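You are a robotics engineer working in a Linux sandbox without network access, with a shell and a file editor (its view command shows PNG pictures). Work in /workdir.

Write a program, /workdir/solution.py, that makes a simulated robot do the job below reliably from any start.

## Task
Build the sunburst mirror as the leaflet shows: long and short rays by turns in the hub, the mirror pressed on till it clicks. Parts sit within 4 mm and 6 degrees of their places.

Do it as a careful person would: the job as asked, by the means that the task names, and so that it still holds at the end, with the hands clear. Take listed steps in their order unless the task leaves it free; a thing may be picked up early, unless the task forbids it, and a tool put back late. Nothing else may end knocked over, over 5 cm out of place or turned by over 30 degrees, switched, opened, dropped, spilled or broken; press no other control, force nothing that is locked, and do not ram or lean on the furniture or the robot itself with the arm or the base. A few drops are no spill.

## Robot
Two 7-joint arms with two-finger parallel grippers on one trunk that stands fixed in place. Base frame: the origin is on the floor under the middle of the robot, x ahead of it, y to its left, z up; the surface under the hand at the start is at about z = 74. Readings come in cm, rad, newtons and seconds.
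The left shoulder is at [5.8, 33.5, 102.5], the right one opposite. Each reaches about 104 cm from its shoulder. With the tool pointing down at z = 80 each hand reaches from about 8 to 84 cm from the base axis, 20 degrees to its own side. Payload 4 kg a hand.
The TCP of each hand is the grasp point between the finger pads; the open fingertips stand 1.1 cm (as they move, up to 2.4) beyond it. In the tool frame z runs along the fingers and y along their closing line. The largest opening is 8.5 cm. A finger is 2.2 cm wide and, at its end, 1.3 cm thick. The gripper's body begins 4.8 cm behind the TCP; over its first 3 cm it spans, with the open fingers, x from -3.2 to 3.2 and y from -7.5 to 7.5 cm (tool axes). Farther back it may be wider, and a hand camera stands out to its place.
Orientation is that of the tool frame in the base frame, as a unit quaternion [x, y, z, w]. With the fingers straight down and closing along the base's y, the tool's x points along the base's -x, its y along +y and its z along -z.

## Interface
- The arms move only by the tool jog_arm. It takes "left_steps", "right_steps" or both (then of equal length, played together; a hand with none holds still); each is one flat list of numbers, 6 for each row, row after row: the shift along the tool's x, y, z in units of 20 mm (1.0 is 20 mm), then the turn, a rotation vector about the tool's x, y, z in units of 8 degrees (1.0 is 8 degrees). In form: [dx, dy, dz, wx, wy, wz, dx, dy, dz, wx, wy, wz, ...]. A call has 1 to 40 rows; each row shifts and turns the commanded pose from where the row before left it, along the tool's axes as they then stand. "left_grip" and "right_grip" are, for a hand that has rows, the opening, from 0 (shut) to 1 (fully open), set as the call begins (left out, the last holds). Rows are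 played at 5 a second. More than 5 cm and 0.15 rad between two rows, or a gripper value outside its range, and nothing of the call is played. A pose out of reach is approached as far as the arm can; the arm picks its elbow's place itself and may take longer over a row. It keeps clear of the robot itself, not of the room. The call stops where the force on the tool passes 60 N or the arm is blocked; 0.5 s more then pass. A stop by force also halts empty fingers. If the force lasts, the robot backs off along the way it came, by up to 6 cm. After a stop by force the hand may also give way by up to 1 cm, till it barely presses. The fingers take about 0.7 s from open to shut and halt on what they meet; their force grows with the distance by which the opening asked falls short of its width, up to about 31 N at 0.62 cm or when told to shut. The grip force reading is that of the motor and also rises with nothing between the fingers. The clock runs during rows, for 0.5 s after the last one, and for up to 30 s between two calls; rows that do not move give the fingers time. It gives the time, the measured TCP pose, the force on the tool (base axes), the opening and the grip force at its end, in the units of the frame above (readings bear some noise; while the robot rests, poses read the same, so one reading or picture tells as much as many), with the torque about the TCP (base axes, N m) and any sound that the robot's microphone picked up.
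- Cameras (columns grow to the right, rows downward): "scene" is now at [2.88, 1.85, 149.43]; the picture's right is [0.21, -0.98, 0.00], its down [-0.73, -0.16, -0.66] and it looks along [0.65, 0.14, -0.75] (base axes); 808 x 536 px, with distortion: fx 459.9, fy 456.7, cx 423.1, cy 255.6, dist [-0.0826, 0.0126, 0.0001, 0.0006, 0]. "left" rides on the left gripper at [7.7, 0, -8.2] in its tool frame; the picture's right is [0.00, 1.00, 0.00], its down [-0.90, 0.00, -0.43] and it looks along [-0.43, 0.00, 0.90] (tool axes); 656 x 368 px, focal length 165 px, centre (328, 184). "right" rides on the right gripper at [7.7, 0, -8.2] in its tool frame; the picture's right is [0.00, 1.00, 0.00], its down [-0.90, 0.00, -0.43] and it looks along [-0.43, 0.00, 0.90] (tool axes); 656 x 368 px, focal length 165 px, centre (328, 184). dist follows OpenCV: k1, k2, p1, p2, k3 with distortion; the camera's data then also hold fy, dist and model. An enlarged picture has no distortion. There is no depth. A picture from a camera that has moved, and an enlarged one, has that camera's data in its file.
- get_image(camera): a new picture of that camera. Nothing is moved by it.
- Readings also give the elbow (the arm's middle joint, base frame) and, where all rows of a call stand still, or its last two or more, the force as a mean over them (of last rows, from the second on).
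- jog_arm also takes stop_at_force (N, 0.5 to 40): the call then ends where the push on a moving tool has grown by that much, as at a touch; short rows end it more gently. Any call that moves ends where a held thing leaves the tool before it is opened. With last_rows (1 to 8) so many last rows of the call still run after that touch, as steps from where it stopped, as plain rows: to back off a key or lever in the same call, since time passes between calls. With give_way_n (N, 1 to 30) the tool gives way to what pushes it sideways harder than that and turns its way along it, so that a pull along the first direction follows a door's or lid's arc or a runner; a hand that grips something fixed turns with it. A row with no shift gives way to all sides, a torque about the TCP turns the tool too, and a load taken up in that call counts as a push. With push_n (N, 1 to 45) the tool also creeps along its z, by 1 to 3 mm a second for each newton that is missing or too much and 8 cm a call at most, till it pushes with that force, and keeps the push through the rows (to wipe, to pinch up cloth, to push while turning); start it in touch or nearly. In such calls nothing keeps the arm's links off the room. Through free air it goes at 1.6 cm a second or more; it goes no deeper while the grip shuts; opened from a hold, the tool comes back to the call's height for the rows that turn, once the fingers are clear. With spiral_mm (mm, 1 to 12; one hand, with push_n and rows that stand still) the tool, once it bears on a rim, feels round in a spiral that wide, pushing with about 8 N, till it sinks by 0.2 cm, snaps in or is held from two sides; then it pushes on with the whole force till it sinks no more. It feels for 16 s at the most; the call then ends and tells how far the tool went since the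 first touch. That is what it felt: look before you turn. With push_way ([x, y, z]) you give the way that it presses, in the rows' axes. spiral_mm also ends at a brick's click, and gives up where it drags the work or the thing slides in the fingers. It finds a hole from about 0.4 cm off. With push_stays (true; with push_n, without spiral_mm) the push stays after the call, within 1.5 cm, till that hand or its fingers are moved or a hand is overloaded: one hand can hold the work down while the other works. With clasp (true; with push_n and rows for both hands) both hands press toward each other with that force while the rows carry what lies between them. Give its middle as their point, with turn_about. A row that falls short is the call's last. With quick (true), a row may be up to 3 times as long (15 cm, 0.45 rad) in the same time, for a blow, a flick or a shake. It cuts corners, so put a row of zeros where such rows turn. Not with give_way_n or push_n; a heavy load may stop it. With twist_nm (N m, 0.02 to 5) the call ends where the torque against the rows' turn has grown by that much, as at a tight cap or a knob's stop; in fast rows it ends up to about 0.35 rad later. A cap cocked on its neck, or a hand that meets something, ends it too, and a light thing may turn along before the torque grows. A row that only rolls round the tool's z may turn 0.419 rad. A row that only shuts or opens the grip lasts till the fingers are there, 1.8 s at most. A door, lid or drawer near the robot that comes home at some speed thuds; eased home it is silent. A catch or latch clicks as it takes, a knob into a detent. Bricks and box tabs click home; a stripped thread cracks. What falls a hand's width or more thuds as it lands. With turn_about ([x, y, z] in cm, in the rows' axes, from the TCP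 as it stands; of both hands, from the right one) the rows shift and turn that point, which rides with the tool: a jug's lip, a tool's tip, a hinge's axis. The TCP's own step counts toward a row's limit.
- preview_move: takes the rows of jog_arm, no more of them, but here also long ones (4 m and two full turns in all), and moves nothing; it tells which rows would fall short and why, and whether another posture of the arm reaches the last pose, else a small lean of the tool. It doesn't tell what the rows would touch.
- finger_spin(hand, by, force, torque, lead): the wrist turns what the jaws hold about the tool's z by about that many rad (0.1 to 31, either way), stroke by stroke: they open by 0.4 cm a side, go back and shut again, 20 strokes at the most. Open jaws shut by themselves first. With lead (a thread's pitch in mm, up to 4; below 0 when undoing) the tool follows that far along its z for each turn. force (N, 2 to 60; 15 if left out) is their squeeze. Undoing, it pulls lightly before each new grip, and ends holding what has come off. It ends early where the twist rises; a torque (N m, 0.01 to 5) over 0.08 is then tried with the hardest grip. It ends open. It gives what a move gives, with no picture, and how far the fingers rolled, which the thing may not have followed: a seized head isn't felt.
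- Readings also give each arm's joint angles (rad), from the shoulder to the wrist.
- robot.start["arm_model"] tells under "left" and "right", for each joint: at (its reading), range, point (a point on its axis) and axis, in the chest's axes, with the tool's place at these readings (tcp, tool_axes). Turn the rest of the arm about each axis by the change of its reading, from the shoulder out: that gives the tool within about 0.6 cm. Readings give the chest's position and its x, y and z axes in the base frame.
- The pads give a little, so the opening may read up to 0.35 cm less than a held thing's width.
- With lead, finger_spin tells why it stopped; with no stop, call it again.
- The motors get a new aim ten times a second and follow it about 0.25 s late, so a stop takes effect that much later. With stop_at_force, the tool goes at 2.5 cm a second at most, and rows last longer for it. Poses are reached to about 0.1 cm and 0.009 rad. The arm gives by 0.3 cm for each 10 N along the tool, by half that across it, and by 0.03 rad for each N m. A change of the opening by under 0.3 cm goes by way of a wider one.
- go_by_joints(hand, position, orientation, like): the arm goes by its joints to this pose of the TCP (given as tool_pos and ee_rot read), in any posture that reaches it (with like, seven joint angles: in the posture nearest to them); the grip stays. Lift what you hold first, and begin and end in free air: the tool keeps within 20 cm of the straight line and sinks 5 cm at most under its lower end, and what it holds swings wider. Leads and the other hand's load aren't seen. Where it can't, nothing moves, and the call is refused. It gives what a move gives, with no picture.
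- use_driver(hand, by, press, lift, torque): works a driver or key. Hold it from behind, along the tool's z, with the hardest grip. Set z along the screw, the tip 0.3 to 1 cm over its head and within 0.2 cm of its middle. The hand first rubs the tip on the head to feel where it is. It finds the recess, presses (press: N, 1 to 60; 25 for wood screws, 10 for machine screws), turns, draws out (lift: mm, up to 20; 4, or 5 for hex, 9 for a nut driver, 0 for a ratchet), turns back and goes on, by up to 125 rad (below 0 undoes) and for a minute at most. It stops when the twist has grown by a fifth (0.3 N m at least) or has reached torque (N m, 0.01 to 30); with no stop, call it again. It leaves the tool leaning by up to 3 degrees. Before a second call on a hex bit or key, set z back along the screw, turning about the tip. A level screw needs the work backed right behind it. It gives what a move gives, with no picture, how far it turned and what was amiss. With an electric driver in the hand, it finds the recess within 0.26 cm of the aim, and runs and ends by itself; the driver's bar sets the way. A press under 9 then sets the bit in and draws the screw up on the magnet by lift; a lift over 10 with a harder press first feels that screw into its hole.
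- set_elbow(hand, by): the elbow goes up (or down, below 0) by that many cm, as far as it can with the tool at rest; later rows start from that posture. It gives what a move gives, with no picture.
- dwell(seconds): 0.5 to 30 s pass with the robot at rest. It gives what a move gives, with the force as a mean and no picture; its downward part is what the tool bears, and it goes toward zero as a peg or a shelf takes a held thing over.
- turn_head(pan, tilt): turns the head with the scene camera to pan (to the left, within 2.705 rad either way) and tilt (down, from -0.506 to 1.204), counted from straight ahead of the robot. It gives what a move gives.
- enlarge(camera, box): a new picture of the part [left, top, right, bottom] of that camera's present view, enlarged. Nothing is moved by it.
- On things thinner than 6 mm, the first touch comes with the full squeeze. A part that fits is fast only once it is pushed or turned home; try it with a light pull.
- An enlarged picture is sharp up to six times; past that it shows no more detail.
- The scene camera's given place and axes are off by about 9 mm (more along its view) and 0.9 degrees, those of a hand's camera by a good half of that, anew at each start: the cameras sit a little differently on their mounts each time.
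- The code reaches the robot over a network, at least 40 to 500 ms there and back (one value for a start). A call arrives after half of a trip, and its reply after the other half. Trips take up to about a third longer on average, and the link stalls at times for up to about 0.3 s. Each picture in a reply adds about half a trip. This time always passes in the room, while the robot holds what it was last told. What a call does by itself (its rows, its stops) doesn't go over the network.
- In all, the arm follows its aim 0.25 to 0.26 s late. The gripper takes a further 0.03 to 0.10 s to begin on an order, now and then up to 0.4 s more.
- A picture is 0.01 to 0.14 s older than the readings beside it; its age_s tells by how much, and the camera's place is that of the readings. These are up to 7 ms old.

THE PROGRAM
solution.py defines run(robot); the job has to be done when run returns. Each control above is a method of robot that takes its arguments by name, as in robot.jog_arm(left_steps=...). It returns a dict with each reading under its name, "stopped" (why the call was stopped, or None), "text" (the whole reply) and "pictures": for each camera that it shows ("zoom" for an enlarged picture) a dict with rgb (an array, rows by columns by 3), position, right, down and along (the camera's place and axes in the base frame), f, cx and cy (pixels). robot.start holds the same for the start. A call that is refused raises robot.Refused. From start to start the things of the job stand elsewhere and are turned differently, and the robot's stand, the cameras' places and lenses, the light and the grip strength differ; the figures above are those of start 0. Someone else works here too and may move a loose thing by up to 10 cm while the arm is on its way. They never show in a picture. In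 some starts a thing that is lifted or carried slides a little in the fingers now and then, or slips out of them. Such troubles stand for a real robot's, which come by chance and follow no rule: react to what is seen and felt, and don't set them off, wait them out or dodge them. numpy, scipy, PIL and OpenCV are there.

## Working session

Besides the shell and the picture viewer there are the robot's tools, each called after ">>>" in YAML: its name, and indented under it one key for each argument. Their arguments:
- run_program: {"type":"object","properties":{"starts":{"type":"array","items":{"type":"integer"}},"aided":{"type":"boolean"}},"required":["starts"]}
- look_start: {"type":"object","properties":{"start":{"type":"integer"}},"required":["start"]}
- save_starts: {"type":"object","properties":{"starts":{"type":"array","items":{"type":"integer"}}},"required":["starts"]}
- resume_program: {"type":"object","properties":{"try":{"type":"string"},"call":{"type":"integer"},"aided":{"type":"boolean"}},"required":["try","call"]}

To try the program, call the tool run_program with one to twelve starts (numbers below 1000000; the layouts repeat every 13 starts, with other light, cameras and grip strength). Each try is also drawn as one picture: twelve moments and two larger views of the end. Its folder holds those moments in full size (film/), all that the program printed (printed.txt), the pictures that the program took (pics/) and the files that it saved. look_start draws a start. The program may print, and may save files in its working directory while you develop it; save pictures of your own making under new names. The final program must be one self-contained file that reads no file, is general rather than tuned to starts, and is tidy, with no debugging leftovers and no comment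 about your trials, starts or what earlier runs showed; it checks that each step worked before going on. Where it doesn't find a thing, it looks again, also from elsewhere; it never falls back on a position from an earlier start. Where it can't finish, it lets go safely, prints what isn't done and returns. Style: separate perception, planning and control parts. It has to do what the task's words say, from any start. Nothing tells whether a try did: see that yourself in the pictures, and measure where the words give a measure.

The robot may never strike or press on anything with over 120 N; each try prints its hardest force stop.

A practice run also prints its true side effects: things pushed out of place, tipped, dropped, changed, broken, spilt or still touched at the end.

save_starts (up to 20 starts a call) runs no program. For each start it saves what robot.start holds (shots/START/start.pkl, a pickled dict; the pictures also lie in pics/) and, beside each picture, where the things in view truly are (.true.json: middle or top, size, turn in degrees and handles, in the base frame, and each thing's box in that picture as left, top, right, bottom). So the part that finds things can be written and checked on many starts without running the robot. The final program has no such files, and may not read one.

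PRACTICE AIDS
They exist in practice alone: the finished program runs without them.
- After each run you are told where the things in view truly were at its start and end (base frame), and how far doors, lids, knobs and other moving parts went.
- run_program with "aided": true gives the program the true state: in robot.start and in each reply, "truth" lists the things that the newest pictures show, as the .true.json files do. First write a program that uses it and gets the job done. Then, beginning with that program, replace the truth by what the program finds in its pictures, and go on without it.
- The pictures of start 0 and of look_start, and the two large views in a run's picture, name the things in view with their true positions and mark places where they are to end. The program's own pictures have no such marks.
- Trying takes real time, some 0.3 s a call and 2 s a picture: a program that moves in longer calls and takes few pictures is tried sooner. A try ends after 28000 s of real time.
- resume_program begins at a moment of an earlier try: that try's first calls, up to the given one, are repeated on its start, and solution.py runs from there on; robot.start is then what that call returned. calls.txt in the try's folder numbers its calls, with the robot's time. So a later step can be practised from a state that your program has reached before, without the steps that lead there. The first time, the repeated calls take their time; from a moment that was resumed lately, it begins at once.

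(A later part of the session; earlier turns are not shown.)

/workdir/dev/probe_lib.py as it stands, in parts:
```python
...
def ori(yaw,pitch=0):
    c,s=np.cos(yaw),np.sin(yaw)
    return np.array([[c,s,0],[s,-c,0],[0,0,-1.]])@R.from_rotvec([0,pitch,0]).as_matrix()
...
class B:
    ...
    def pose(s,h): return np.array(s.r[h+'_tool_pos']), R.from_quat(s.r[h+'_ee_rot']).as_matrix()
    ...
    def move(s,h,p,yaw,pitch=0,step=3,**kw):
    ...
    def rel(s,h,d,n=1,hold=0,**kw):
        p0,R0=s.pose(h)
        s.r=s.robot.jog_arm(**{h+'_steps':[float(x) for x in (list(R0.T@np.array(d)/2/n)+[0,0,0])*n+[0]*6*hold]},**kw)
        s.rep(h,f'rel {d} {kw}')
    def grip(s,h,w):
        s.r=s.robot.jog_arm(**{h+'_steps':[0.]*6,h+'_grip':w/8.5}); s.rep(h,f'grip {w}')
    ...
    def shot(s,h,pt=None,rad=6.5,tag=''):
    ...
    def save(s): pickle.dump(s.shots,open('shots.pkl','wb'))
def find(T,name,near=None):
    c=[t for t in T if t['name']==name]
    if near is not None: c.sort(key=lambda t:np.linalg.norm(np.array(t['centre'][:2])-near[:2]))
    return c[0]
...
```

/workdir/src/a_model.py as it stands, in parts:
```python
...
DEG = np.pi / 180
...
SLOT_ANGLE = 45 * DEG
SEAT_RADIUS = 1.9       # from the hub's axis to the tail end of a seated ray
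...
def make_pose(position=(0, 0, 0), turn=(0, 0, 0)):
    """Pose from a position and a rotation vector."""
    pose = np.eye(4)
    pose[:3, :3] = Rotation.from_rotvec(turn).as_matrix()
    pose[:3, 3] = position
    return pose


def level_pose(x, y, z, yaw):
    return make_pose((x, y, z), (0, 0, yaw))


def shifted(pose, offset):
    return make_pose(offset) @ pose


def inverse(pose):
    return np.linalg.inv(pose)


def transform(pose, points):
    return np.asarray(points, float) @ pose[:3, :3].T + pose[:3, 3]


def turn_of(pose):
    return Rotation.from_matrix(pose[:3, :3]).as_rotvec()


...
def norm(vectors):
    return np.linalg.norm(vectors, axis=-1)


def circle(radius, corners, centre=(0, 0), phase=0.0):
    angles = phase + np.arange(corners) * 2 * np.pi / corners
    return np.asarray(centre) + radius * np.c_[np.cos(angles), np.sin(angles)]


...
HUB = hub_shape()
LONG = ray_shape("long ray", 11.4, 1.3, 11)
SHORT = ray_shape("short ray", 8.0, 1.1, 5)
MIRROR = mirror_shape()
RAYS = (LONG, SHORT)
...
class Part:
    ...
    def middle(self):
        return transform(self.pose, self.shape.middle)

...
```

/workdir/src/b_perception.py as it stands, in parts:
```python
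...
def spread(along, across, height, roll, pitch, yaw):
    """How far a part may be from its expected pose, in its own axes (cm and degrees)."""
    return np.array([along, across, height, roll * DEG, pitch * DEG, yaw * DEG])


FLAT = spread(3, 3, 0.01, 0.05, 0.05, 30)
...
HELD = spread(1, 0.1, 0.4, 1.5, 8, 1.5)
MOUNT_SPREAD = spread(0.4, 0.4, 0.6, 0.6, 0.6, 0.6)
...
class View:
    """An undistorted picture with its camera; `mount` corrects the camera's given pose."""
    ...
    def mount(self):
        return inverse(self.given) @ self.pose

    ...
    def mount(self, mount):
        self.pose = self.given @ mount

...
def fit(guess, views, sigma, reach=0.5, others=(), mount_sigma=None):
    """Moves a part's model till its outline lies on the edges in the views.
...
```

```bash
cd /workdir && cat src/b_perception.py
```

```text
# ======================================================================================
# Perception
# ======================================================================================

def spread(along, across, height, roll, pitch, yaw):
    """How far a part may be from its expected pose, in its own axes (cm and degrees)."""
    return np.array([along, across, height, roll * DEG, pitch * DEG, yaw * DEG])


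FLAT = spread(3, 3, 0.01, 0.05, 0.05, 30)
LYING = spread(3, 3, 0.4, 3, 5, 30)
HELD = spread(1, 0.1, 0.4, 1.5, 8, 1.5)
MOUNT_SPREAD = spread(0.4, 0.4, 0.6, 0.6, 0.6, 0.6)
GOOD_SCORE = 0.55


def camera_pose(picture):
    """The camera's pose as the robot gives it."""
    pose = np.eye(4)
    axes = np.c_[picture["right"], picture["down"], picture["along"]]
    pose[:3, :3] = Rotation.from_matrix(axes).as_matrix()
    pose[:3, 3] = picture["position"]
    return pose


class View:
    """An undistorted picture with its camera; `mount` corrects the camera's given pose."""

    def __init__(self, picture, mount, hidden=()):
        self.given = camera_pose(picture)
        self.mount = mount
        self.hidden = list(hidden)      # convex pieces that block the view
        self.focal = picture["f"]
        self.centre = np.array([picture["cx"], picture["cy"]])
        smooth = cv2.GaussianBlur(picture["rgb"].astype(np.float32), (0, 0), 0.6)
        red, green, blue = np.moveaxis(np.log(smooth + 12), 2, 0)
        # Warmth, greenness and brightness: ratios, so that they hardly depend on the light.
        self.colour = np.dstack([red - blue, green - (red + blue) / 2, 0.15 * (red + green + blue)])
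        self.size = np.array(self.colour.shape[1::-1])

    @property
    def mount(self):
        return inverse(self.given) @ self.pose

    @mount.setter
    def mount(self, mount):
        self.pose = self.given @ mount

    def local(self, points):
        return (np.asarray(points) - self.pose[:3, 3]) @ self.pose[:3, :3]

    def project(self, points):
        local = self.local(points)
        return self.centre + self.focal * local[..., :2] / np.maximum(local[..., 2:], 0.5)

    def scale(self, point):
        """Pixels for each cm at that point."""
        return self.focal / max(self.local(point)[2], 1.0)

    def along_sight(self, point, z):
        """The point at height z that lies on the same line of sight."""
        eye = self.pose[:3, 3]
        return eye + (point - eye) * (z - eye[2]) / (point[2] - eye[2])

    def contains(self, pixels, margin=4):
        return ((pixels > margin) & (pixels < self.size - margin)).all(-1)

    def sample(self, pixels):
        pixels = (pixels - 0.5).astype(np.float32)
        return cv2.remap(self.colour, pixels[..., 0], pixels[..., 1], cv2.INTER_LINEAR,
                         borderMode=cv2.BORDER_REPLICATE)

    def cover(self, pieces):
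        """Mask of the pixels that these convex pieces fill."""
        mask = np.zeros(self.size[::-1], np.uint8)
        for piece in pieces:
            hull = cv2.convexHull(self.project(piece).astype(np.float32))
            cv2.fillConvexPoly(mask, np.round((hull - 0.5) * 16).astype(np.int32), 1, shift=4)
        return mask


class TopMap:
    """A view redrawn as seen from straight above, true for things at height z."""
    STEP = 0.125

    def __init__(self, view, area, z):
        (x0, y0), (x1, y1) = area
        x, y = np.meshgrid(np.arange(x0, x1, self.STEP), np.arange(y0, y1, self.STEP))
        self.origin, self.z = np.array([x0, y0]), z
        pixels = view.project(np.dstack([x, y, np.full_like(x, z)]))
        colour = view.sample(pixels) * view.contains(pixels, 0)[..., None]
        warmth, green = colour[..., 0], colour[..., 1]
        self.gold = (np.clip((warmth - 0.45) / 0.3, 0, 1) * (green > 0)).astype(np.float32)
        self.felt = (warmth < -0.15) & (np.abs(green) < 0.2)
        self.gems = {LONG: (green > 0.17) & (warmth < -0.2), SHORT: green < -0.25}

    def point(self, cell):
        return np.r_[self.origin + np.asarray(cell) * self.STEP, self.z]

    def blobs(self, mask, least, most):
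        """Middles of the patches of a mask whose area lies between least and most."""
        mask = cv2.morphologyEx(mask.astype(np.uint8), cv2.MORPH_CLOSE, np.ones((5, 5), np.uint8))
        found = []
        for contour in cv2.findContours(mask, cv2.RETR_EXTERNAL, cv2.CHAIN_APPROX_NONE)[0]:
            moments = cv2.moments(cv2.convexHull(contour))
            if least < moments["m00"] * self.STEP ** 2 < most:
                found.append(self.point(np.array([moments["m10"], moments["m01"]]) / moments["m00"]))
        return found

    def gold_rings(self, bands, count):
        """The best places for a pattern of rings, given as (inner, outer, weight of gold)."""
        reach = int(max(band[1] for band in bands) / self.STEP)
        radius = np.hypot(*np.mgrid[-reach:reach + 1, -reach:reach + 1]) * self.STEP
        kernel = np.zeros(radius.shape, np.float32)
        for inner, outer, weight in bands:
            ring = (radius >= inner) & (radius < outer)
            kernel[ring] = weight / ring.sum()
        response = cv2.filter2D(self.gold, -1, kernel, borderType=cv2.BORDER_CONSTANT)
        found = []
        for _ in range(count):
            _, best, _, cell = cv2.minMaxLoc(response)
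            if best > 0.15:
                found.append(self.point(cell))
                cv2.circle(response, cell, int(1.2 / self.STEP), 0, -1)
        return found


def outline(part, view, blocked=None, fine=True):
    """Points on the part's visible outline, with their pixels and outward normals."""
    shape = part.shape
    close = fine and view.scale(part.middle) > 17
    pieces = [transform(part.pose, piece)
              for piece in shape.solids + shape.marks + (shape.stones if close else [])]
    points, normals, is_solid = [], [], []
    for index, corners in enumerate(pieces):
        pixels = view.project(corners)
        start = cv2.convexHull(pixels.astype(np.float32), returnPoints=False)[:, 0]
        end = np.roll(start, -1)
        edges = pixels[end] - pixels[start]
        lengths = norm(edges) + 1e-9
        run = np.r_[0, np.cumsum(lengths)]
        count = int(np.clip(run[-1] / 3, 6, 160))
        where = (np.arange(count) + 0.5) * run[-1] / count
        edge = np.searchsorted(run, where) - 1
        share = ((where - run[edge]) / lengths[edge])[:, None]
        points.append(corners[start[edge]] * (1 - share) + corners[end[edge]] * share)
        normals.append(np.c_[edges[edge, 1], -edges[edge, 0]] / lengths[edge, None])
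        is_solid.append(np.full(count, index < len(shape.solids)))
    points, normals, is_solid = np.vstack(points), np.vstack(normals), np.concatenate(is_solid)
    pixels = view.project(points)
    keep = view.contains(pixels)
    column, row = np.clip(pixels + 2 * normals, 0, view.size - 1).astype(int).T
    keep &= ~is_solid | (view.cover(pieces[:len(shape.solids) + len(shape.marks)])[row, column] == 0)
    if blocked is not None:
        keep &= blocked[row, column] == 0
    return points[keep], pixels[keep], normals[keep]


def find_edges(view, pixels, normals, reach):
    """Offset and strength of the best colour edge within `reach` pixels along each normal."""
    steps = np.arange(-np.ceil(2 * reach) - 3, np.ceil(2 * reach) + 4) / 2
    line = pixels[:, None] + normals[:, None] * steps[:, None]
    aside = (normals[:, ::-1] * [1, -1])[:, None]
    profile = (view.sample(line + aside) + view.sample(line - aside)) / 2
    strength, steps = norm(profile[:, 4:] - profile[:, :-4]), steps[2:-2]
    best = np.argmax((strength * np.exp(-0.5 * (steps / reach) ** 2))[:, 1:-1], 1) + 1
    before, peak, after = (strength[np.arange(len(best)), best + k] for k in (-1, 0, 1))
    bend = np.minimum(before - 2 * peak + after, -1e-6)
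    return steps[best] + 0.5 * np.clip((before - after) / (2 * bend), -1, 1), peak


def agreement(part, view, blocked=None, slack=0.05, fine=True):
    """Share of the part's outline at which the picture has an edge, within `slack` cm."""
    _, pixels, normals = outline(part, view, blocked, fine)
    if len(pixels) < 25:
        return 0.0
    slack = max(slack * view.scale(part.middle), 0.9)
    offset, strength = find_edges(view, pixels, normals, 2.5 * slack)
    return float(np.mean(np.clip((strength - 0.04) / 0.12, 0, 1) / (1 + (offset / slack / 1.5) ** 4)))


def blocked_pixels(view, others):
    pieces = view.hidden + [piece for other in others for piece in other.pieces()]
    return cv2.dilate(view.cover(pieces), np.ones((3, 3), np.uint8)) if pieces else None


def fit(guess, views, sigma, reach=0.5, others=(), mount_sigma=None):
    """Moves a part's model till its outline lies on the edges in the views.

    `sigma` ties the pose to the guess and `reach` is the first search distance.  With
    `mount_sigma` the mount that the views share is corrected along with the pose.
    """
    shape, pivot = guess.shape, make_pose(guess.shape.middle)
    part, change = Part(shape, guess.pose), np.zeros(12)
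    prior = 1 / np.r_[sigma, np.full(6, 1e-6) if mount_sigma is None else mount_sigma] ** 2
    first_mount = views[0].mount
    blocked = [blocked_pixels(view, others) for view in views]
    rounds = max(int(np.log(reach / 0.07) / np.log(1.45)), 0) + 3
    for distance in reach / 1.45 ** np.arange(rounds):
        matrix, vector = np.diag(prior), -prior * change
        for view, mask in zip(views, blocked):
            points, pixels, normals = outline(part, view, mask, fine=distance < 0.2)
            if len(points) < 10:
                continue
            scale = view.scale(part.middle)
            search = max(max(distance, 0.08) * scale, 1.8)
            offset, strength = find_edges(view, pixels, normals, search)
            local = view.local(points)
            slope = np.c_[normals, -(normals * local[:, :2]).sum(1) / local[:, 2]] * view.focal / local[:, 2:]
            pull = slope @ view.pose[:3, :3].T @ part.pose[:3, :3]
            lever = transform(inverse(part.pose), points) - shape.middle
            jacobian = np.c_[pull, np.cross(lever, pull), -slope, -np.cross(local, slope)]
            weight = np.minimum(strength / 0.25, 1) / (1 + (2 * offset / search) ** 2) / search ** 2
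            matrix += jacobian.T @ (jacobian * weight[:, None])
            vector += jacobian.T @ (weight * offset)
        step = np.linalg.solve(matrix, vector)
        change += step
        part.pose = guess.pose @ pivot @ make_pose(change[:3], change[3:6]) @ inverse(pivot)
        if mount_sigma is not None:
            for view in views:
                view.mount = first_mount @ make_pose(change[6:9], change[9:])
    part.score = min(agreement(part, view, mask) for view, mask in zip(views, blocked))
    return part


def best_of(parts):
    return max(parts, key=lambda part: part.score)


def ray_by_head(shape, head, yaw, rise=0.0):
    """A ray with the top of its head at that point and its tail raised by `rise`."""
    pose = make_pose(head, (0, 0, yaw)) @ make_pose(turn=(0, rise, 0))
    return Part(shape, pose @ make_pose((-shape.discs[-1, 0], 0, -1.7)))


def find_rays(view, top, shape):
    """Rays of one kind that show their gem: on the board, on the table or across the edge."""
    found = []
    for gem in top.blobs(top.gems[shape], 0.7, 6.0):
        head = view.along_sight(gem, BOARD_Z + 1.7)
        yaws = np.arange(0, 360, 6) * DEG
        scores = [agreement(ray_by_head(shape, head, yaw), view, slack=0.2, fine=False) for yaw in yaws]
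        peaks = [k for k in np.argsort(scores)[::-1]
                 if scores[k] >= max(scores[k - 1], scores[(k + 1) % len(yaws)])][:3]
        ray = best_of(fit(ray_by_head(shape, head, yaws[k]), [view], LYING) for k in peaks)
        slope = 0.8 / shape.radius
        others = [fit(ray_by_head(shape, view.along_sight(gem, z + 1.7), yaw_of(ray.pose), rise),
                      [view], LYING)
                  for z, rise in ((TABLE_Z, 0), (TABLE_Z + 0.2, 1.2 * slope), (BOARD_Z + 0.4, -slope))]
        found.append(best_of([ray] + others))
    return found


def find_hub(view, top, others=()):
    found = []
    for point in top.gold_rings([(3.0, 4.6, 1.0), (5.8, 6.8, -0.7)], 2):
        guesses = [Part(HUB, level_pose(*point[:2], BOARD_Z, yaw)) for yaw in np.arange(0, 45, 7.5) * DEG]
        found.append(best_of(fit(guess, [view], spread(3, 3, 0.4, 1.5, 1.5, 30), others=others)
                             for guess in guesses))
    return found


def find_mirror(view, top):
    found = []
    for point in top.gold_rings([(2.55, 2.95, 1.0), (0, 2.2, -1.0), (3.9, 4.6, -0.2)], 4):
        guesses = [Part(MIRROR, level_pose(*view.along_sight(point, z + 1.6)[:2], z, 0))
                   for z in (BOARD_Z, BOARD_Z + HUB_TOP)]
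        found.append(best_of(fit(guess, [view], spread(3, 3, 0.4, 5, 5, 0.1)) for guess in guesses))
    return found


def distinct(parts, count):
    """The best-scoring parts that are not the same thing seen twice."""
    chosen = []
    for part in sorted(parts, key=lambda part: -part.score):
        if part.score > GOOD_SCORE and all(norm(part.head - other.head) > 1.7 for other in chosen):
            chosen.append(part)
    return chosen[:count]


def find_parts(view, area, shapes):
    """All parts of these kinds that a view shows within an area ((x0, y0), (x1, y1))."""
    top = TopMap(view, area, BOARD_Z + HUB_TOP)
    found = []
    for shape in RAYS:
        if shape in shapes:
            found += distinct(find_rays(view, top, shape), KIT[shape])
    if MIRROR in shapes:
        found += distinct(find_mirror(view, top), 1)
    if HUB in shapes:
        found += distinct(find_hub(view, top, found), 1)
    return found


def find_board(view, area):
    """Pose of the felt board, with x along its short side, or None."""
    top = TopMap(view, area, BOARD_Z)
    felt = cv2.morphologyEx(top.felt.astype(np.uint8), cv2.MORPH_OPEN, np.ones((15, 15), np.uint8))
    contours = cv2.findContours(felt, cv2.RETR_EXTERNAL, cv2.CHAIN_APPROX_SIMPLE)[0]
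    if not contours:
        return None
    cell, size, angle = cv2.minAreaRect(max(contours, key=cv2.contourArea))
    if np.abs(np.sort(size) * top.STEP / 2 - BOARD_HALF).max() > 2.5:
        return None
    return level_pose(*top.point(cell), wrap(angle * DEG + (size[0] > size[1]) * np.pi / 2, np.pi))
```

```bash
cd /workdir && cat dev/lib.py dev/probe_lib.py dev/t_survey.py dev/util.py
```

```text
import sys,glob; sys.path.insert(0,'/workdir/dev')
from util import loadpic; from mont import mont
import pickle,json,time
from PIL import Image
for f in sorted(glob.glob('/workdir/src/[a-e]_*.py')): exec(compile(open(f).read(),f,'exec'))
np.set_printoptions(precision=2,suppress=True,linewidth=200)
NAMES={HUB:'sunburst hub',LONG:'long ray',SHORT:'short ray',MIRROR:'round mirror'}
def overlay(pic,view,parts,k=2):
    im=cv2.resize(pic['rgb'],None,fx=k,fy=k,interpolation=cv2.INTER_CUBIC)
    for p in parts:
        for u,v in outline(p,view,blocked_pixels(view,[]))[1]: cv2.circle(im,(int(u*k),int(v*k)),0 if k<2 else 1,(0,255,0),-1)
    return im
def desc(p): return f"{p.shape.name} {p.middle} ypr {Rotation.from_matrix(p.pose[:3,:3]).as_euler('ZYX',degrees=True).round(1)} s={p.score:.2f}"
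import numpy as np, pickle, time
from scipy.spatial.transform import Rotation as R
np.set_printoptions(precision=3,suppress=True,linewidth=200)
def wrap(a): return (a+np.pi)%(2*np.pi)-np.pi
def ori(yaw,pitch=0):
    c,s=np.cos(yaw),np.sin(yaw)
    return np.array([[c,s,0],[s,-c,0],[0,0,-1.]])@R.from_rotvec([0,pitch,0]).as_matrix()
SH={'left':np.array([5.8,33.5,102.5]),'right':np.array([5.8,-33.5,102.5])}
class B:
    def __init__(s,robot):
        s.robot=robot; s.r=robot.start; s.shots=[]; s.truth=robot.start.get('truth')
    def pose(s,h): return np.array(s.r[h+'_tool_pos']), R.from_quat(s.r[h+'_ee_rot']).as_matrix()
    def rep(s,h,tag):
        r=s.r; print(tag,h,r[h+'_tool_pos'],'q',r[h+'_joint angles'],'el',r[h+'_elbow'],'F',r[h+'_force'],'w',r[h+'_gripper_width'],r[h+'_grip_force'],r['stopped'],r['time_s'],[l for l in r['text'].split('\n') if not l.startswith(('left','right','chest','head','time'))])
    def like(s,h,p,Rt):
        W=p-30.95*Rt[:,2]-SH[h]; d=min(np.linalg.norm(W),73); az=np.arctan2(W[1],W[0])
        el=np.arccos((d*d-42.1**2-31.4**2)/(2*42.1*31.4)); q2=np.arccos(W[2]/np.linalg.norm(W))-np.arcsin(31.4*np.sin(el)/d)
        psi=wrap(np.arctan2(Rt[1,0],Rt[0,0])-az); sg=-1 if h=='left' else 1
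        return [sg*az,q2,0,el,0,np.pi-q2-el,float(np.clip(sg*psi,-3,3))]
    def go(s,h,p,Rt):
        p=np.array(p,float)
        s.r=s.robot.go_by_joints(hand=h,position=[float(x) for x in p],orientation=[float(x) for x in R.from_matrix(Rt).as_quat()],like=[float(x) for x in s.like(h,p,Rt)])
        s.rep(h,'go')
    def move(s,h,p,yaw,pitch=0,step=3,**kw):
        p=np.array(p,float); p0,R0=s.pose(h)
        y0=np.arctan2(R0[1,1],R0[0,1])+np.pi/2
        sg=-1 if h=='left' else 1
        Rt=ori(yaw,pitch)
        az=lambda p,Rm:(lambda W:np.arctan2(W[1],W[0]))(p-30.95*Rm[:,2]-SH[h])
        q7=s.r[h+'_joint angles'][6]
        psi0=sg*q7+wrap(y0-az(p0,R0)-sg*q7); psi1=wrap(yaw-az(p,Rt))
        dy=psi1-psi0+az(p,Rt)-az(p0,R0)
        if abs(wrap(dy))<0.2: dy=wrap(dy)
        t0=R.from_matrix(ori(y0).T@R0).as_rotvec(); t1=np.array([0,pitch,0])
        n=int(max(1,np.ceil(np.linalg.norm(p-p0)/step),np.ceil((abs(dy)+np.linalg.norm(t1-t0))/0.14)))
        rows=[];Rc=R0
        for i in range(1,n+1):
            Rn=ori(y0+dy*i/n)@R.from_rotvec(t0+(t1-t0)*i/n).as_matrix()
            rows.append(list(Rc.T@(p-p0)/n/2)+list(R.from_matrix(Rc.T@Rn).as_rotvec()/np.radians(8))); Rc=Rn
        for i in range(0,n,40):
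            s.r=s.robot.jog_arm(**{h+'_steps':[float(x) for x in np.ravel(rows[i:i+40])]},**kw)
        s.rep(h,f'move err {s.pose(h)[0]-p} {R.from_matrix(Rt.T@s.pose(h)[1]).as_rotvec()}')
    def rel(s,h,d,n=1,hold=0,**kw):
        p0,R0=s.pose(h)
        s.r=s.robot.jog_arm(**{h+'_steps':[float(x) for x in (list(R0.T@np.array(d)/2/n)+[0,0,0])*n+[0]*6*hold]},**kw)
        s.rep(h,f'rel {d} {kw}')
    def grip(s,h,w):
        s.r=s.robot.jog_arm(**{h+'_steps':[0.]*6,h+'_grip':w/8.5}); s.rep(h,f'grip {w}')
    def cam(s,h):
        p,Rm=s.pose(h)
        return dict(position=p+Rm@[7.68,0,-8.2],right=Rm@[0,1,0],down=Rm@[-.9026,0,-.4305],along=Rm@[-.4305,0,.9026],f=164.7,cx=328,cy=184)
    def shot(s,h,pt=None,rad=6.5,tag=''):
        if pt is None:
            z=s.robot.get_image(camera=h); pic=z['pictures'][h]
        else:
            pic=s.cam(h)
            q=np.array(pt)-pic['position']; zz=q@pic['along']; u=pic['cx']+pic['f']*(q@pic['right'])/zz; v=pic['cy']+pic['f']*(q@pic['down'])/zz
            w=pic['f']*rad/zz
            z=s.robot.enlarge(camera=h,box=[int(max(0,u-w)),int(max(0,v-w)),int(min(656,u+w)),int(min(368,v+w))]); pic=z['pictures']['zoom']
        s.truth=z.get('truth')
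        s.shots.append(dict(pic=pic,tag=tag,hand=h,truth=s.truth,r={a:b for a,b in s.r.items() if a!='pictures'}))
        return pic
    def save(s): pickle.dump(s.shots,open('shots.pkl','wb'))
def find(T,name,near=None):
    c=[t for t in T if t['name']==name]
    if near is not None: c.sort(key=lambda t:np.linalg.norm(np.array(t['centre'][:2])-near[:2]))
    return c[0]
def u2(a): return np.array([np.cos(a),np.sin(a),0])
exec(open('/workdir/dev/lib.py').read())
for s in (0,1,2,4,5,6,7,8,9,10,11,12):
    S=pickle.load(open(f'runs/006_start{s}/shots.pkl','rb')); T=S[0]['truth']; t0=time.time()
    good={k:[] for k in KIT}; bad={k:[0] for k in KIT}; seen=set()
    for sh in S[1:]:
        v=View(sh['pic'],np.eye(4)); top=TopMap(v,((44,-50),(102,70)),76.3)
        for p in find_rays(v,top,LONG)+find_rays(v,top,SHORT)+find_hub(v,top)+find_mirror(v,top):
            c=[(norm(np.array(t['centre'])[:2]-p.middle[:2]),i,t) for i,t in enumerate(T) if t['name']==NAMES[p.shape]]
            d,i,t=min(c); dy=abs(wrap(yaw_of(p.pose)-t['yaw']*DEG,SLOT_ANGLE if p.shape is HUB else 2*np.pi))/DEG*(p.shape is not MIRROR)
            if d<3.5 and dy<6: good[p.shape].append(round(p.score,2)); seen|={i} if p.score>GOOD_SCORE else set()
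            else: bad[p.shape].append(round(p.score,2)); (p.score>.5) and print('   bad',desc(p))
    print(s,len(seen),[(k.name,min(good[k],default=0),max(bad[k])) for k in KIT],round(time.time()-t0,1))
import numpy as np, json, cv2, pickle, glob
from PIL import Image
def loadpic(f):
    p=json.load(open(f[:-4]+'.json')); p={k:(np.array(v) if isinstance(v,list) else v) for k,v in p.items()}
    p['rgb']=np.array(Image.open(f).convert('RGB')); return p
def proj(p,X):
    q=np.asarray(X)-p['position']; z=q@p['along']
    return np.stack([p['cx']+p['f']*(q@p['right'])/z,p['cy']+p['f']*(q@p['down'])/z],-1)
def ortho(p,c,yaw,w,h,s=100):
    xs=(np.arange(int(w*s))-w*s/2+.5)/s; ys=-(np.arange(int(h*s))-h*s/2+.5)/s
    X,Y=np.meshgrid(xs,ys); ca,sa=np.cos(yaw),np.sin(yaw)
    P=np.stack([c[0]+ca*X-sa*Y,c[1]+sa*X+ca*Y,np.full_like(X,c[2])],-1)
    uv=proj(p,P).astype(np.float32)-0.5
    return cv2.remap(p['rgb'],uv[...,0],uv[...,1],cv2.INTER_CUBIC)
def grid(im,s=100):
    im=im.copy();h,w=im.shape[:2]
    for k in range(-10,11):
        for j in range(-10,11):
            cv2.drawMarker(im,(w//2+k*s,h//2+j*s),(255,0,0) if k or j else (0,255,0),cv2.MARKER_CROSS,8,1)
    return im
def backproj(p,uv,z):
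    uv=np.array(uv,float).reshape(-1,1,2)
    K=np.array([[p['f'],0,p['cx']],[0,p.get('fy',p['f']),p['cy']],[0,0,1.]])
    n=cv2.undistortPoints(uv,K,np.array(p.get('dist',np.zeros(5)),float))[:,0]
    d=n[:,:1]*p['right']+n[:,1:]*p['down']+p['along']
    return p['position']+d*((z-p['position'][2])/d[:,2:])
```

View /workdir/start0/pics/000_scene.png

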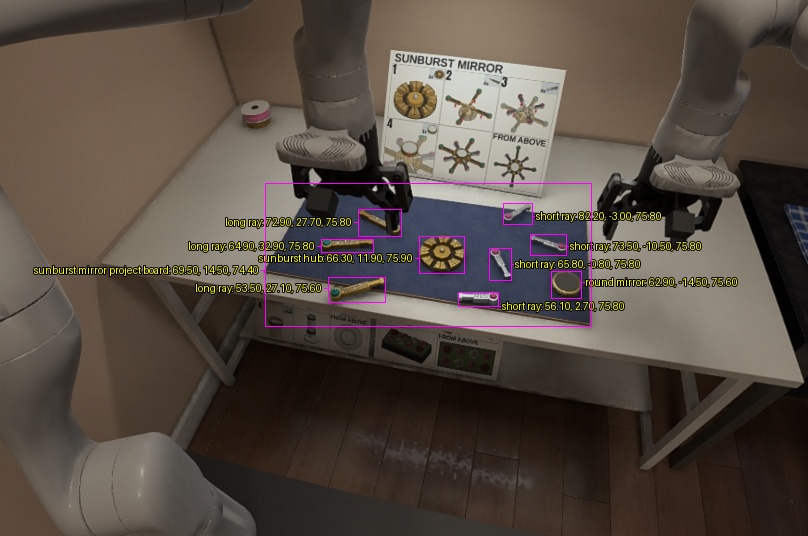

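```bash
cd /workdir && cat > dev/t_layouts.py <<'EOF'
exec(open('/workdir/dev/lib.py').read())
ims=[]
for s in range(13):
    if s==3:
        T=json.load(open(glob.glob('shots/3/pics/*scene*.true.json')[0])); 
        T=T if isinstance(T,list) else T.get('things',T)
    else: T=pickle.load(open(f'runs/006_start{s}/shots.pkl','rb'))[0]['truth']
    if s in(0,): print(T[0]); print([t['name'] for t in T])
    im=np.full((70*5,120*5,3),255,np.uint8)
    P=lambda x,y:(int((65-y)*5),int((108-x)*5))
    for t in T:
        c=t.get('centre'); 
        if c is None: continue
        a=t['yaw']*DEG; u=np.array([np.cos(a),np.sin(a)]); c=np.array(c[:2])
        if 'board' in t['name']:
            cv2.polylines(im,[np.array([P(*(c+[i*15,j*34])) for i,j in((1,1),(1,-1),(-1,-1),(-1,1))])],True,(0,0,200),1)
        elif 'hub' in t['name']:
            cv2.circle(im,P(*c),24,(200,150,0),2); cv2.circle(im,P(*c),int(13.3*5),(200,200,200),1)
            for k in range(8): cv2.line(im,P(*c),P(*(c+13.3*np.array([np.cos(a+k*np.pi/4),np.sin(a+k*np.pi/4)]))),(220,220,220),1)
        elif 'ray' in t['name']:
            L=5.7 if 'long' in t['name'] else 4; col=(200,150,0) if L>5 else (200,0,200)
            cv2.line(im,P(*(c-L*u)),P(*(c+L*u)),col,5); cv2.circle(im,P(*(c+(L-1.2)*u)),7,(0,0,0),-1)
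        elif 'mirror' in t['name']: cv2.circle(im,P(*c),14,(0,150,0),2)
        else: cv2.circle(im,P(*c),5,(0,0,0),1)
    for y in (33.5,-33.5): cv2.circle(im,P(5.8,y),int(72.2*5),(255,0,0),1)
    cv2.putText(im,str(s),(5,20),0,0.7,(0,0,0),2); ims.append(im)
while len(ims)%3: ims.append(ims[0]*0+255)
Image.fromarray(np.vstack([np.hstack(ims[i:i+3]) for i in range(0,len(ims),3)])).save('pics/layouts.png')
EOF
python3 dev/t_layouts.py
```

```text
{'name': 'sunburst hub', 'centre': [66.3, 11.9, 75.9], 'size': [9.6, 9.6, 2.2], 'yaw': -18.0, 'tilt': 0, 'foot_top_z': [74.8, 77.0]}
['sunburst hub', 'long ray', 'short ray', 'long ray', 'short ray', 'long ray', 'short ray', 'long ray', 'short ray', 'round mirror']
```

View /workdir/pics/layouts.png

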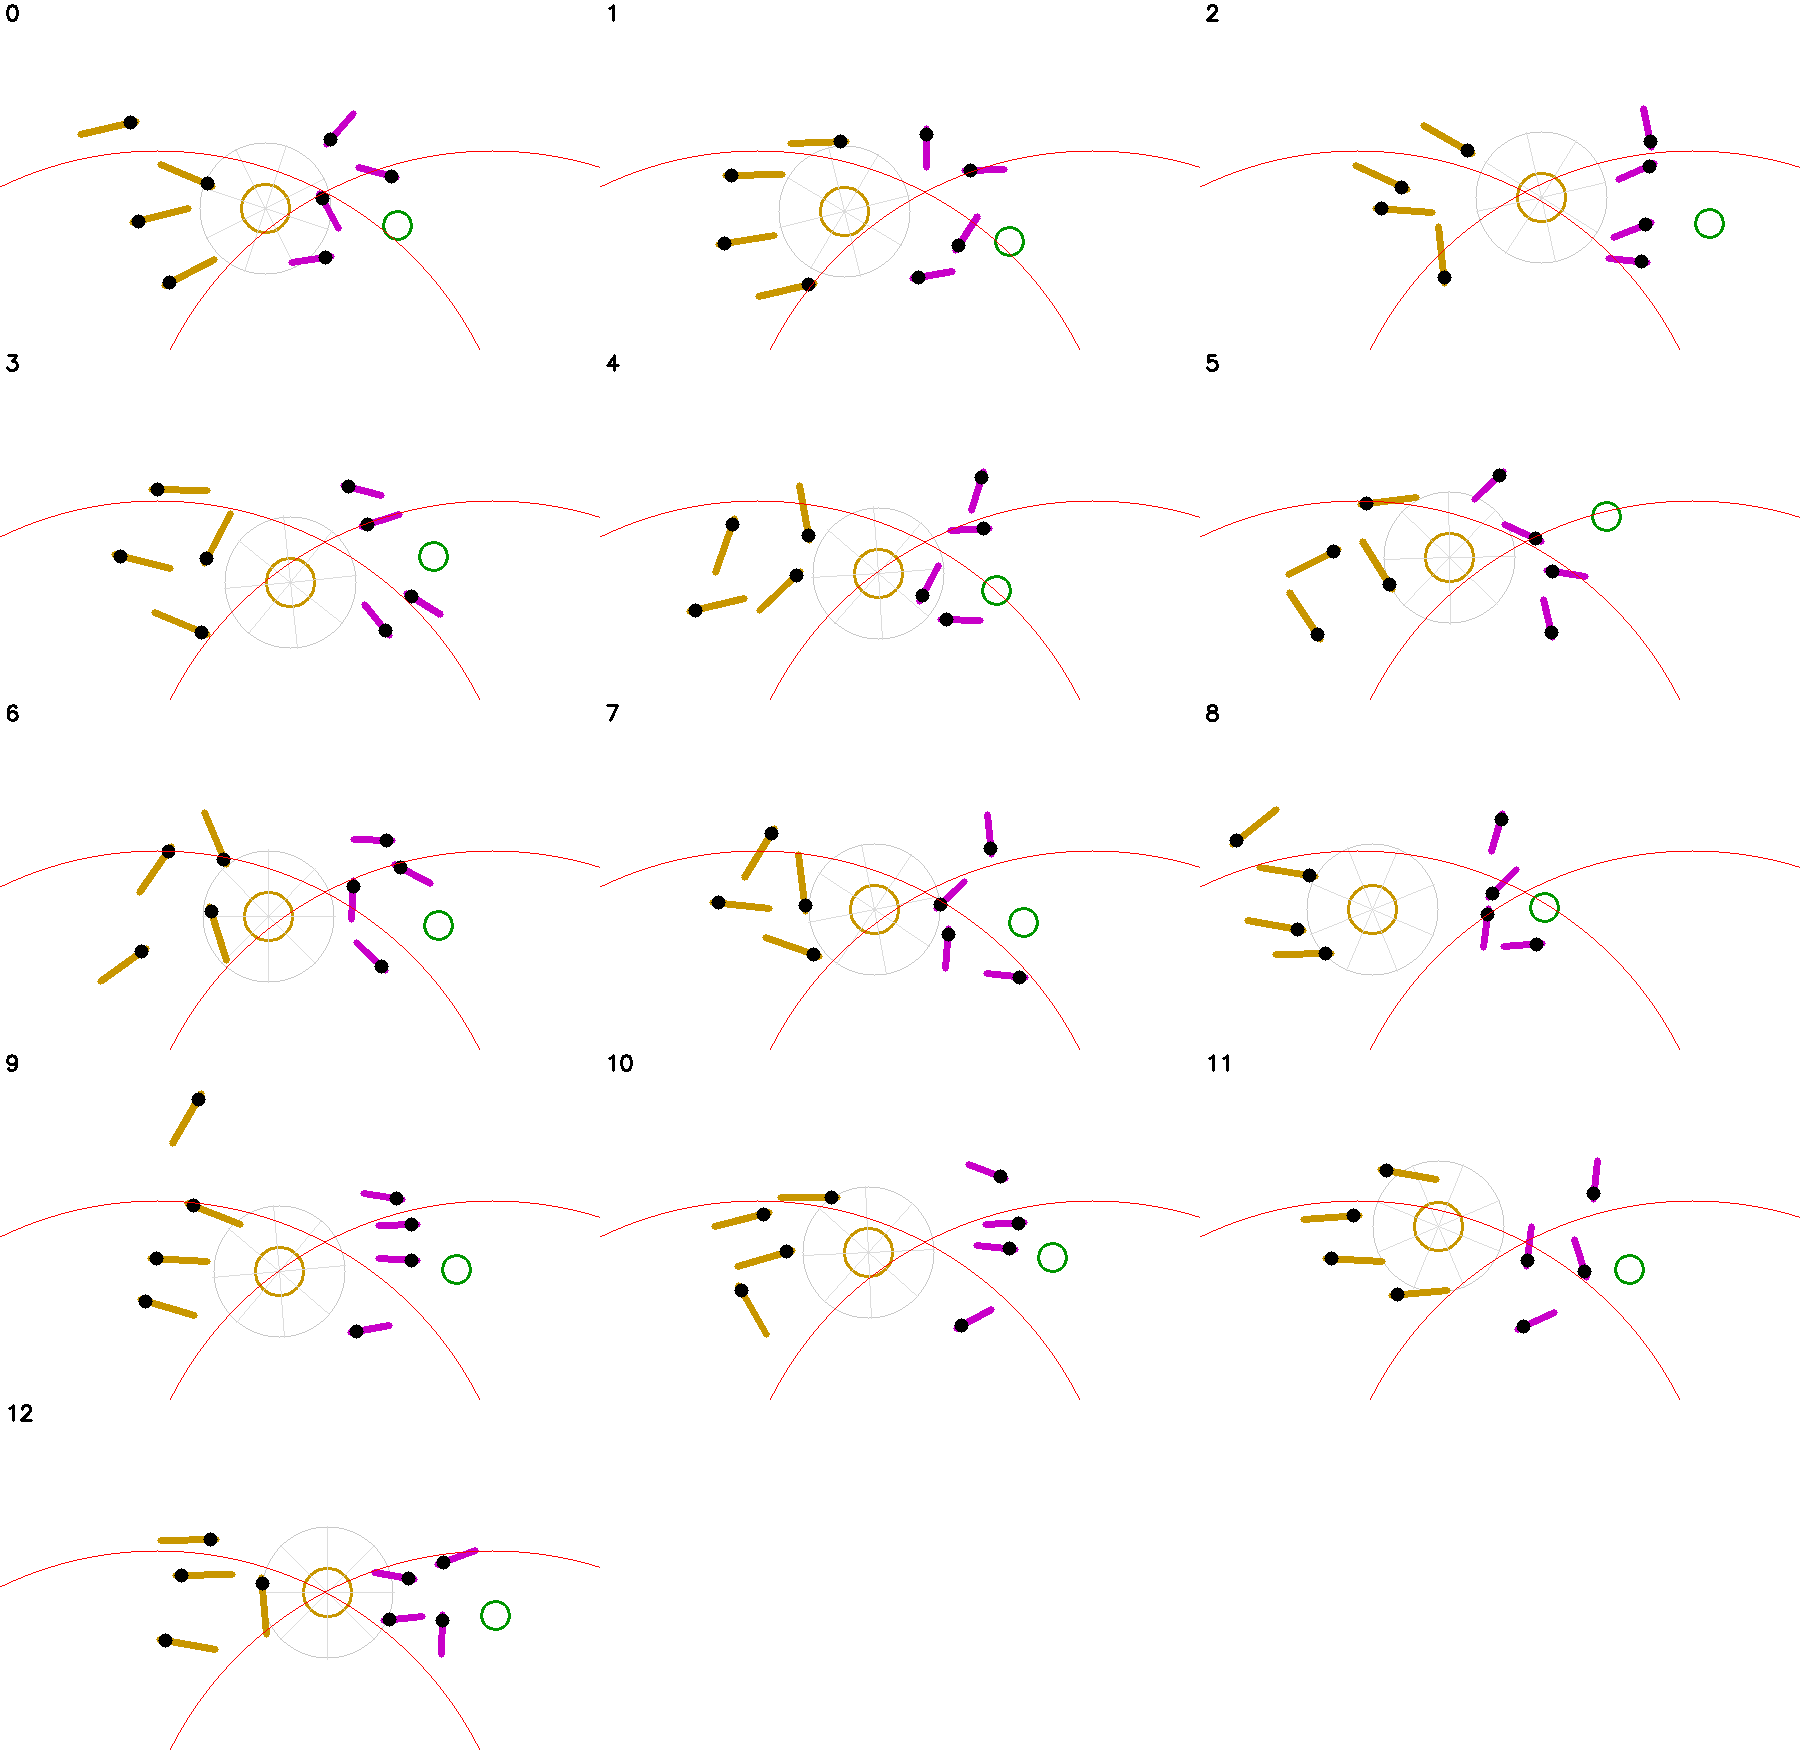

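```bash
cd /workdir && cat > dev/probe7.py <<'EOF'
def desc(p): return f"{p.shape.name} {p.middle.round(2)} ypr {Rotation.from_matrix(p.pose[:3,:3]).as_euler('ZYX',degrees=True).round(1)} s={p.score:.2f}"
def tpart(t,shape):
    c=np.array(t['centre']); P=level_pose(c[0],c[1],74.8,t['yaw']*DEG)
    if shape in RAYS: P=P@make_pose((-shape.radius,0,0))
    return Part(shape,P)
def tp(b,h):
    p,Rm=b.pose(h); T=np.eye(4); T[:3,:3]=Rm; T[:3,3]=p; return T
def fingers(T,w):
    out=[]
    for s in(1,-1):
        out.append(transform(T,[[x,s*y,z] for x in(-1.2,1.2) for y in(w/2-0.05,w/2+1.6) for z in(-5,2.5)]))
    return out
def calib(b,h,hub,yaws):
    vs=[]
    for yaw,pitch in yaws:
        Rt=ori(yaw,pitch); p=hub.middle+[0,0,8]-Rt[:,0]*2
        b.move(h,p,yaw,pitch); vs.append(View(b.shot(h,hub.middle,6.5,'hub'),np.eye(4),fingers(tp(b,h),8.5)))
    t=find(b.truth,'sunburst hub'); hub=tpart(t,HUB)
    hub=fit(hub,vs,FLAT,0.9,mount_sigma=MOUNT_SPREAD); hub=fit(hub,vs,FLAT,0.3,mount_sigma=MOUNT_SPREAD)
    print('CAL',desc(hub),vs[0].mount[:3,3],turn_of(vs[0].mount),t)
    return hub,vs[0].mount
def moveT(b,h,T,**kw):
    yaw=np.arctan2(T[1,1],T[0,1])+np.pi/2; pitch=R.from_matrix(ori(yaw).T@T[:3,:3]).as_rotvec()[1]
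    b.move(h,T[:3,3],yaw,pitch,**kw)
def do_ray(b,h,mount,shape,near,s,hub,k,pitch=0):
    b.shot(h); ray=tpart(find(b.truth,shape.name,np.array(near)),shape)
    G=np.eye(4); G[:3,:3]=ori(np.pi,pitch); G[:3,3]=np.array([s,0,0.3+1.1*abs(np.sin(pitch))])-2.35*G[:3,2]
    moveT(b,h,shifted(ray.pose@G,[0,0,8]),**{h+'_grip':1})
    b.shot(h); ray=tpart(find(b.truth,shape.name,np.array(near)),shape)
    moveT(b,h,shifted(ray.pose@G,[0,0,4]))
    v=View(b.shot(h,ray.middle,7,'ray'),mount,fingers(tp(b,h),8.5)); ray=fit(ray,[v],FLAT,0.4); print('RAY',desc(ray))
    b.grip(h,3.2); b.shot(h,ray.middle,7,'ray open 3.2')
    moveT(b,h,ray.pose@G,stop_at_force=6)
    b.shot(h,ray.middle,7,'around')
    b.grip(h,0); b.shot(h,ray.middle,7,'closed')
    held=inverse(tp(b,h))@ray.pose
    b.rel(h,[0,0,3.5],2,3)
    g=Part(shape,tp(b,h)@held); v=View(b.shot(h,g.middle,7,'held'),mount,fingers(tp(b,h),1.4)); f=fit(g,[v],HELD,0.4); print('HELD',desc(g),desc(f))
    held=inverse(tp(b,h))@f.pose
    seat=hub.pose@level_pose(0,0,0,k*SLOT_ANGLE)@make_pose((SEAT_RADIUS,0,0))
    moveT(b,h,shifted(seat@inverse(held),[0,0,3.5]))
    for it in range(2):
        moveT(b,h,shifted(seat@inverse(held),[0,0,1.7]))
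        g=Part(shape,tp(b,h)@held); v=View(b.shot(h,hub.middle,7,'hover'),mount,fingers(tp(b,h),1.4))
        f=fit(g,[v],HELD,0.3); hub=fit(hub,[v],FLAT,0.3,others=[f]); held=inverse(tp(b,h))@f.pose
        seat=hub.pose@level_pose(0,0,0,k*SLOT_ANGLE)@make_pose((SEAT_RADIUS,0,0))
        E=inverse(seat)@f.pose; print('HOVER',desc(f),desc(hub),E[:3,3],turn_of(E))
    moveT(b,h,shifted(seat@inverse(held),[0,0,-0.3]),step=0.2,stop_at_force=5)
    g=Part(shape,tp(b,h)@held); v=View(b.shot(h,hub.middle,7,'down'),mount,fingers(tp(b,h),1.4))
    f=fit(g,[v],HELD,0.3); E=inverse(seat)@f.pose; print('DOWN',desc(f),E[:3,3],turn_of(E))
    b.grip(h,2.6); b.rel(h,[0,0,5],3); b.shot(h,hub.middle,9,'left'); print(find(b.truth,shape.name,f.middle),find(b.truth,'sunburst hub'))
    return hub
def run(robot):
    b=B(robot)
    try:
        hub=tpart(find(b.truth,'sunburst hub'),HUB)
        b.move('right',[35,-50,95],np.pi); b.move('left',[55,19,100],np.pi)
        p0=b.pose('left')[0]
        for i in range(8): b.r=robot.jog_arm(left_steps=[0.02,0,0,0,0,0]); print('acc',b.pose('left')[0]-p0)
        hub,ml=calib(b,'left',hub,[(-0.35+1.6,0),(-0.35,0),(-0.35-1.6,0),(-0.35-1.6,0.3)])
        hub=do_ray(b,'left',ml,LONG,[64.9,32.9],5.6,hub,3)
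        b.move('left',[35,50,95],np.pi/2)
        b.move('right',[55,-10,95],0.5)
        hub,mr=calib(b,'right',hub,[(0.6,-0.3),(0.6+1.6,0),(0.6-1.6,0)])
        hub=do_ray(b,'right',mr,SHORT,[56.1,2.7],4.55,hub,6)
        h='right'; b.shot(h); b.move(h,[62,-14.5,84],0.6,-0.2,right_grip=1); b.shot(h); m=tpart(find(b.truth,'round mirror'),MIRROR)
        b.move(h,m.middle+[-2,-1,7],0.6,-0.2)
        v=View(b.shot(h,m.middle,4,'mirror'),mr,fingers(tp(b,h),8.5)); m=fit(m,[v],FLAT,0.4); print('MIR',desc(m))
        G=np.eye(4); G[:3,:3]=ori(0.6,-0.2); G[:3,3]=m.pose[:3,3]+[0,0,0.55]-1.9*G[:3,2]
        moveT(b,h,shifted(G,[0,0,3])); b.shot(h,m.middle,4,'mirror2'); moveT(b,h,G,stop_at_force=6); b.grip(h,0)
        held=inverse(tp(b,h))@m.pose; b.rel(h,[0,0,4],2,3)
        g=Part(MIRROR,tp(b,h)@held); v=View(b.shot(h,g.middle,4,'held'),mr,fingers(tp(b,h),5.8)); f=fit(g,[v],spread(1,0.1,0.4,1.5,8,0.01),0.3); print('HELD',desc(g),desc(f))
        for it in range(2):
            d=hub.pose[:3,3]+[0,0,2.7]-f.pose[:3,3]; b.rel(h,d,int(norm(d)/3)+1)
            g=Part(MIRROR,tp(b,h)@held); v=View(b.shot(h,hub.middle,7,'hover'),mr,fingers(tp(b,h),5.8)); f=fit(g,[v],spread(1,0.1,0.4,1.5,8,0.01),0.3)
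            print('HOV',desc(f),desc(fit(hub,[v],FLAT,0.3,others=[f])))
        for F in (4,8,12,16):
            b.rel(h,[0,0,-1.6],10,stop_at_force=F)
            g=Part(MIRROR,tp(b,h)@held); v=View(b.shot(h,hub.middle,7,'press'),mr,fingers(tp(b,h),5.8)); f=fit(g,[v],spread(1,0.1,0.4,1.5,8,0.01),0.3); print('PRESS',desc(g),desc(f))
        b.grip(h,8.5); b.rel(h,[0,0,5],3); b.shot(h,hub.middle,9,'end'); print(b.truth)
    finally: b.save()
EOF
cat src/a_model.py src/b_perception.py dev/probe_lib.py dev/probe7.py > solution.py && sed -i 's/^def wrap(a): return.*$//' solution.py && python3 -c "import solution"
```

```text
(no output)
```

>>> run_program:
  starts: [0]
  aided: true

```text
start 0: the program ran to its end; ended at 124 s after 98 calls; force stops 0; side effects: none; picture: runs/007_start0/film.png
truly, at the start (base frame, cm): sunburst hub middle [66.3, 11.9, 75.9], turned -18.0 degrees; long ray middle [53.5, 27.1, 75.6], turned 117.0 degrees; short ray middle [56.1, 2.7, 75.8], turned -82.0 degrees; long ray middle [64.9, 32.9, 75.8], turned 105.0 degrees; short ray middle [65.8, -0.8, 75.8], turned 29.0 degrees; long ray middle [72.9, 27.7, 75.8], turned -112.0 degrees; short ray middle [73.5, -10.5, 75.8], turned -105.0 degrees; long ray middle [82.4, 43.3, 75.8], turned -77.0 degrees; short ray middle [82.2, -3.0, 75.8], turned 139.0 degrees; round mirror middle [62.9, -14.5, 75.6], turned -165.0 degrees; sunburst mirror project board middle [69.5, 14.5, 74.4], turned -90.0 degrees
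truly, at the end (base frame, cm): sunburst hub middle [66.3, 11.9, 75.9], turned -18.0 degrees; long ray middle [53.5, 27.1, 75.6], turned 117.0 degrees; short ray middle [64.8, 6.6, 77.0], turned -105.0 degrees; long ray middle [62.9, 18.6, 75.8], turned 117.0 degrees; short ray middle [65.9, -0.7, 75.8], turned 29.0 degrees; long ray middle [72.9, 27.7, 75.8], turned -112.0 degrees; short ray middle [73.5, -10.5, 75.8], turned -105.0 degrees; long ray middle [82.4, 43.3, 75.8], turned -77.0 degrees; short ray middle [82.2, -3.0, 75.8], turned 139.0 degrees; round mirror middle [64.1, -0.1, 76.7], turned -165.0 degrees; sunburst mirror project board middle [69.5, 14.5, 74.4], turned -90.0 degrees; sunburst mirror leaflet middle [101.2, 11.9, 87.3], turned -93.0 degrees
162, -0.082, 1.751, 0.098] el [42.05, -12.66, 109.41] F [-1.0, -0.8, 0.5] w 5.81 30.7 stopped in row 9 (right hand): the force on the tool changed by as much as was asked; the commanded pose now lies on the row's line, as far along as the tool got 118.7 ["stopped in row 9 (right hand): the force on the tool changed by as much as was asked; the commanded pose now lies on the row's line, as far along as the tool got"]
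PRESS mirror [64.52 -0.38 76.98] ypr [-167.1    0.8   -0.3] s=0.00 mirror [64.61 -0.39 76.97] ypr [-167.1    2.4   -0.9] s=0.91
grip 8.5 right [64.81, -0.31, 78.43] q [0.522, 1.395, 0.101, 0.204, -0.082, 1.724, 0.101] el [42.26, -13.0, 110.11] F [0.4, 0.8, 0.6] w 8.52 0.1 None 120.3 []
rel [0, 0, 5] {} right [64.67, -0.33, 83.43] q [0.522, 1.396, 0.504, 0.03, -0.483, 1.897, 0.096] el [42.36, -12.98, 109.46] F [1.0, 0.0, 1.1] w 8.52 0.0 None 123.3 []
[{'name': 'sunburst hub', 'centre': [66.3, 11.9, 75.9], 'size': [9.6, 9.6, 2.2], 'yaw': -18.0, 'tilt': 0, 'foot_top_z': [74.8, 77.0]}, {'name': 'long ray', 'centre': [53.5, 27.1, 75.6], 'size': [11.4, 2.6, 2.0], 'yaw': 117.0, 'tilt': 11, 'foot_top_z': [73.9, 77.3]}, {'name': 'short ray', 'centre': [64.8, 6.6, 77.0], 'size': [8.0, 2.2, 2.0], 'yaw': -105.0, 'tilt': 18, 'foot_top_z': [74.8, 79.2]}, {'name': 'long ray', 'centre': [62.9, 18.6, 75.8], 'size': [11.4, 2.6, 2.0], 'yaw': 117.0, 'tilt': 0, 'foot_top_z': [74.8, 76.7]}, {'name': 'short ray', 'centre': [65.9, -0.7, 75.8], 'size': [8.0, 2.2, 2.0], 'yaw': 29.0, 'tilt': 0, 'foot_top_z': [74.8, 76.8]}, {'name': 'long ray', 'centre': [72.9, 27.7, 75.8], 'size': [11.4, 2.6, 2.0], 'yaw': -112.0, 'tilt': 0, 'foot_top_z': [74.8, 76.7]}, {'name': 'short ray', 'centre': [73.5, -10.5, 75.8], 'size': [8.0, 2.2, 2.0], 'yaw': -105.0, 'tilt': 0, 'foot_top_z': [74.8, 76.8]}, {'name': 'long ray', 'centre': [82.4, 43.3, 75.8], 'size': [11.4, 2.6, 2.0], 'yaw': -77.0, 'tilt': 0, 'foot_top_z': [74.8, 76.7]}, {'name': 'short ray', 'centre': [82.2, -3.0, 75.8], 'size': [8.0, 2.2, 2.0], 'yaw': 139.0, 'tilt': 0, 'foot_top_z': [74.8, 76.8]}, {'name': 'round mirror', 'centre': [64.1, -0.1, 76.7], 'size': [5.8, 5.8, 1.6], 'yaw': -165.0, 'tilt': 26, 'foot_top_z': [74.5, 79.0]}, {'name': 'sunburst mirror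 project board', 'centre': [69.5, 14.5, 74.4], 'size': [68.0, 30.0, 0.8], 'yaw': -90.0, 'tilt': 0, 'foot_top_z': [74.0, 74.8]}, {'name': 'sunburst mirror leaflet', 'centre': [101.2, 11.9, 87.3], 'size': [42.0, 19.3, 26.5], 'yaw': -93.0, 'tilt': 0, 'foot_top_z': [74.0, 100.5]}]
```

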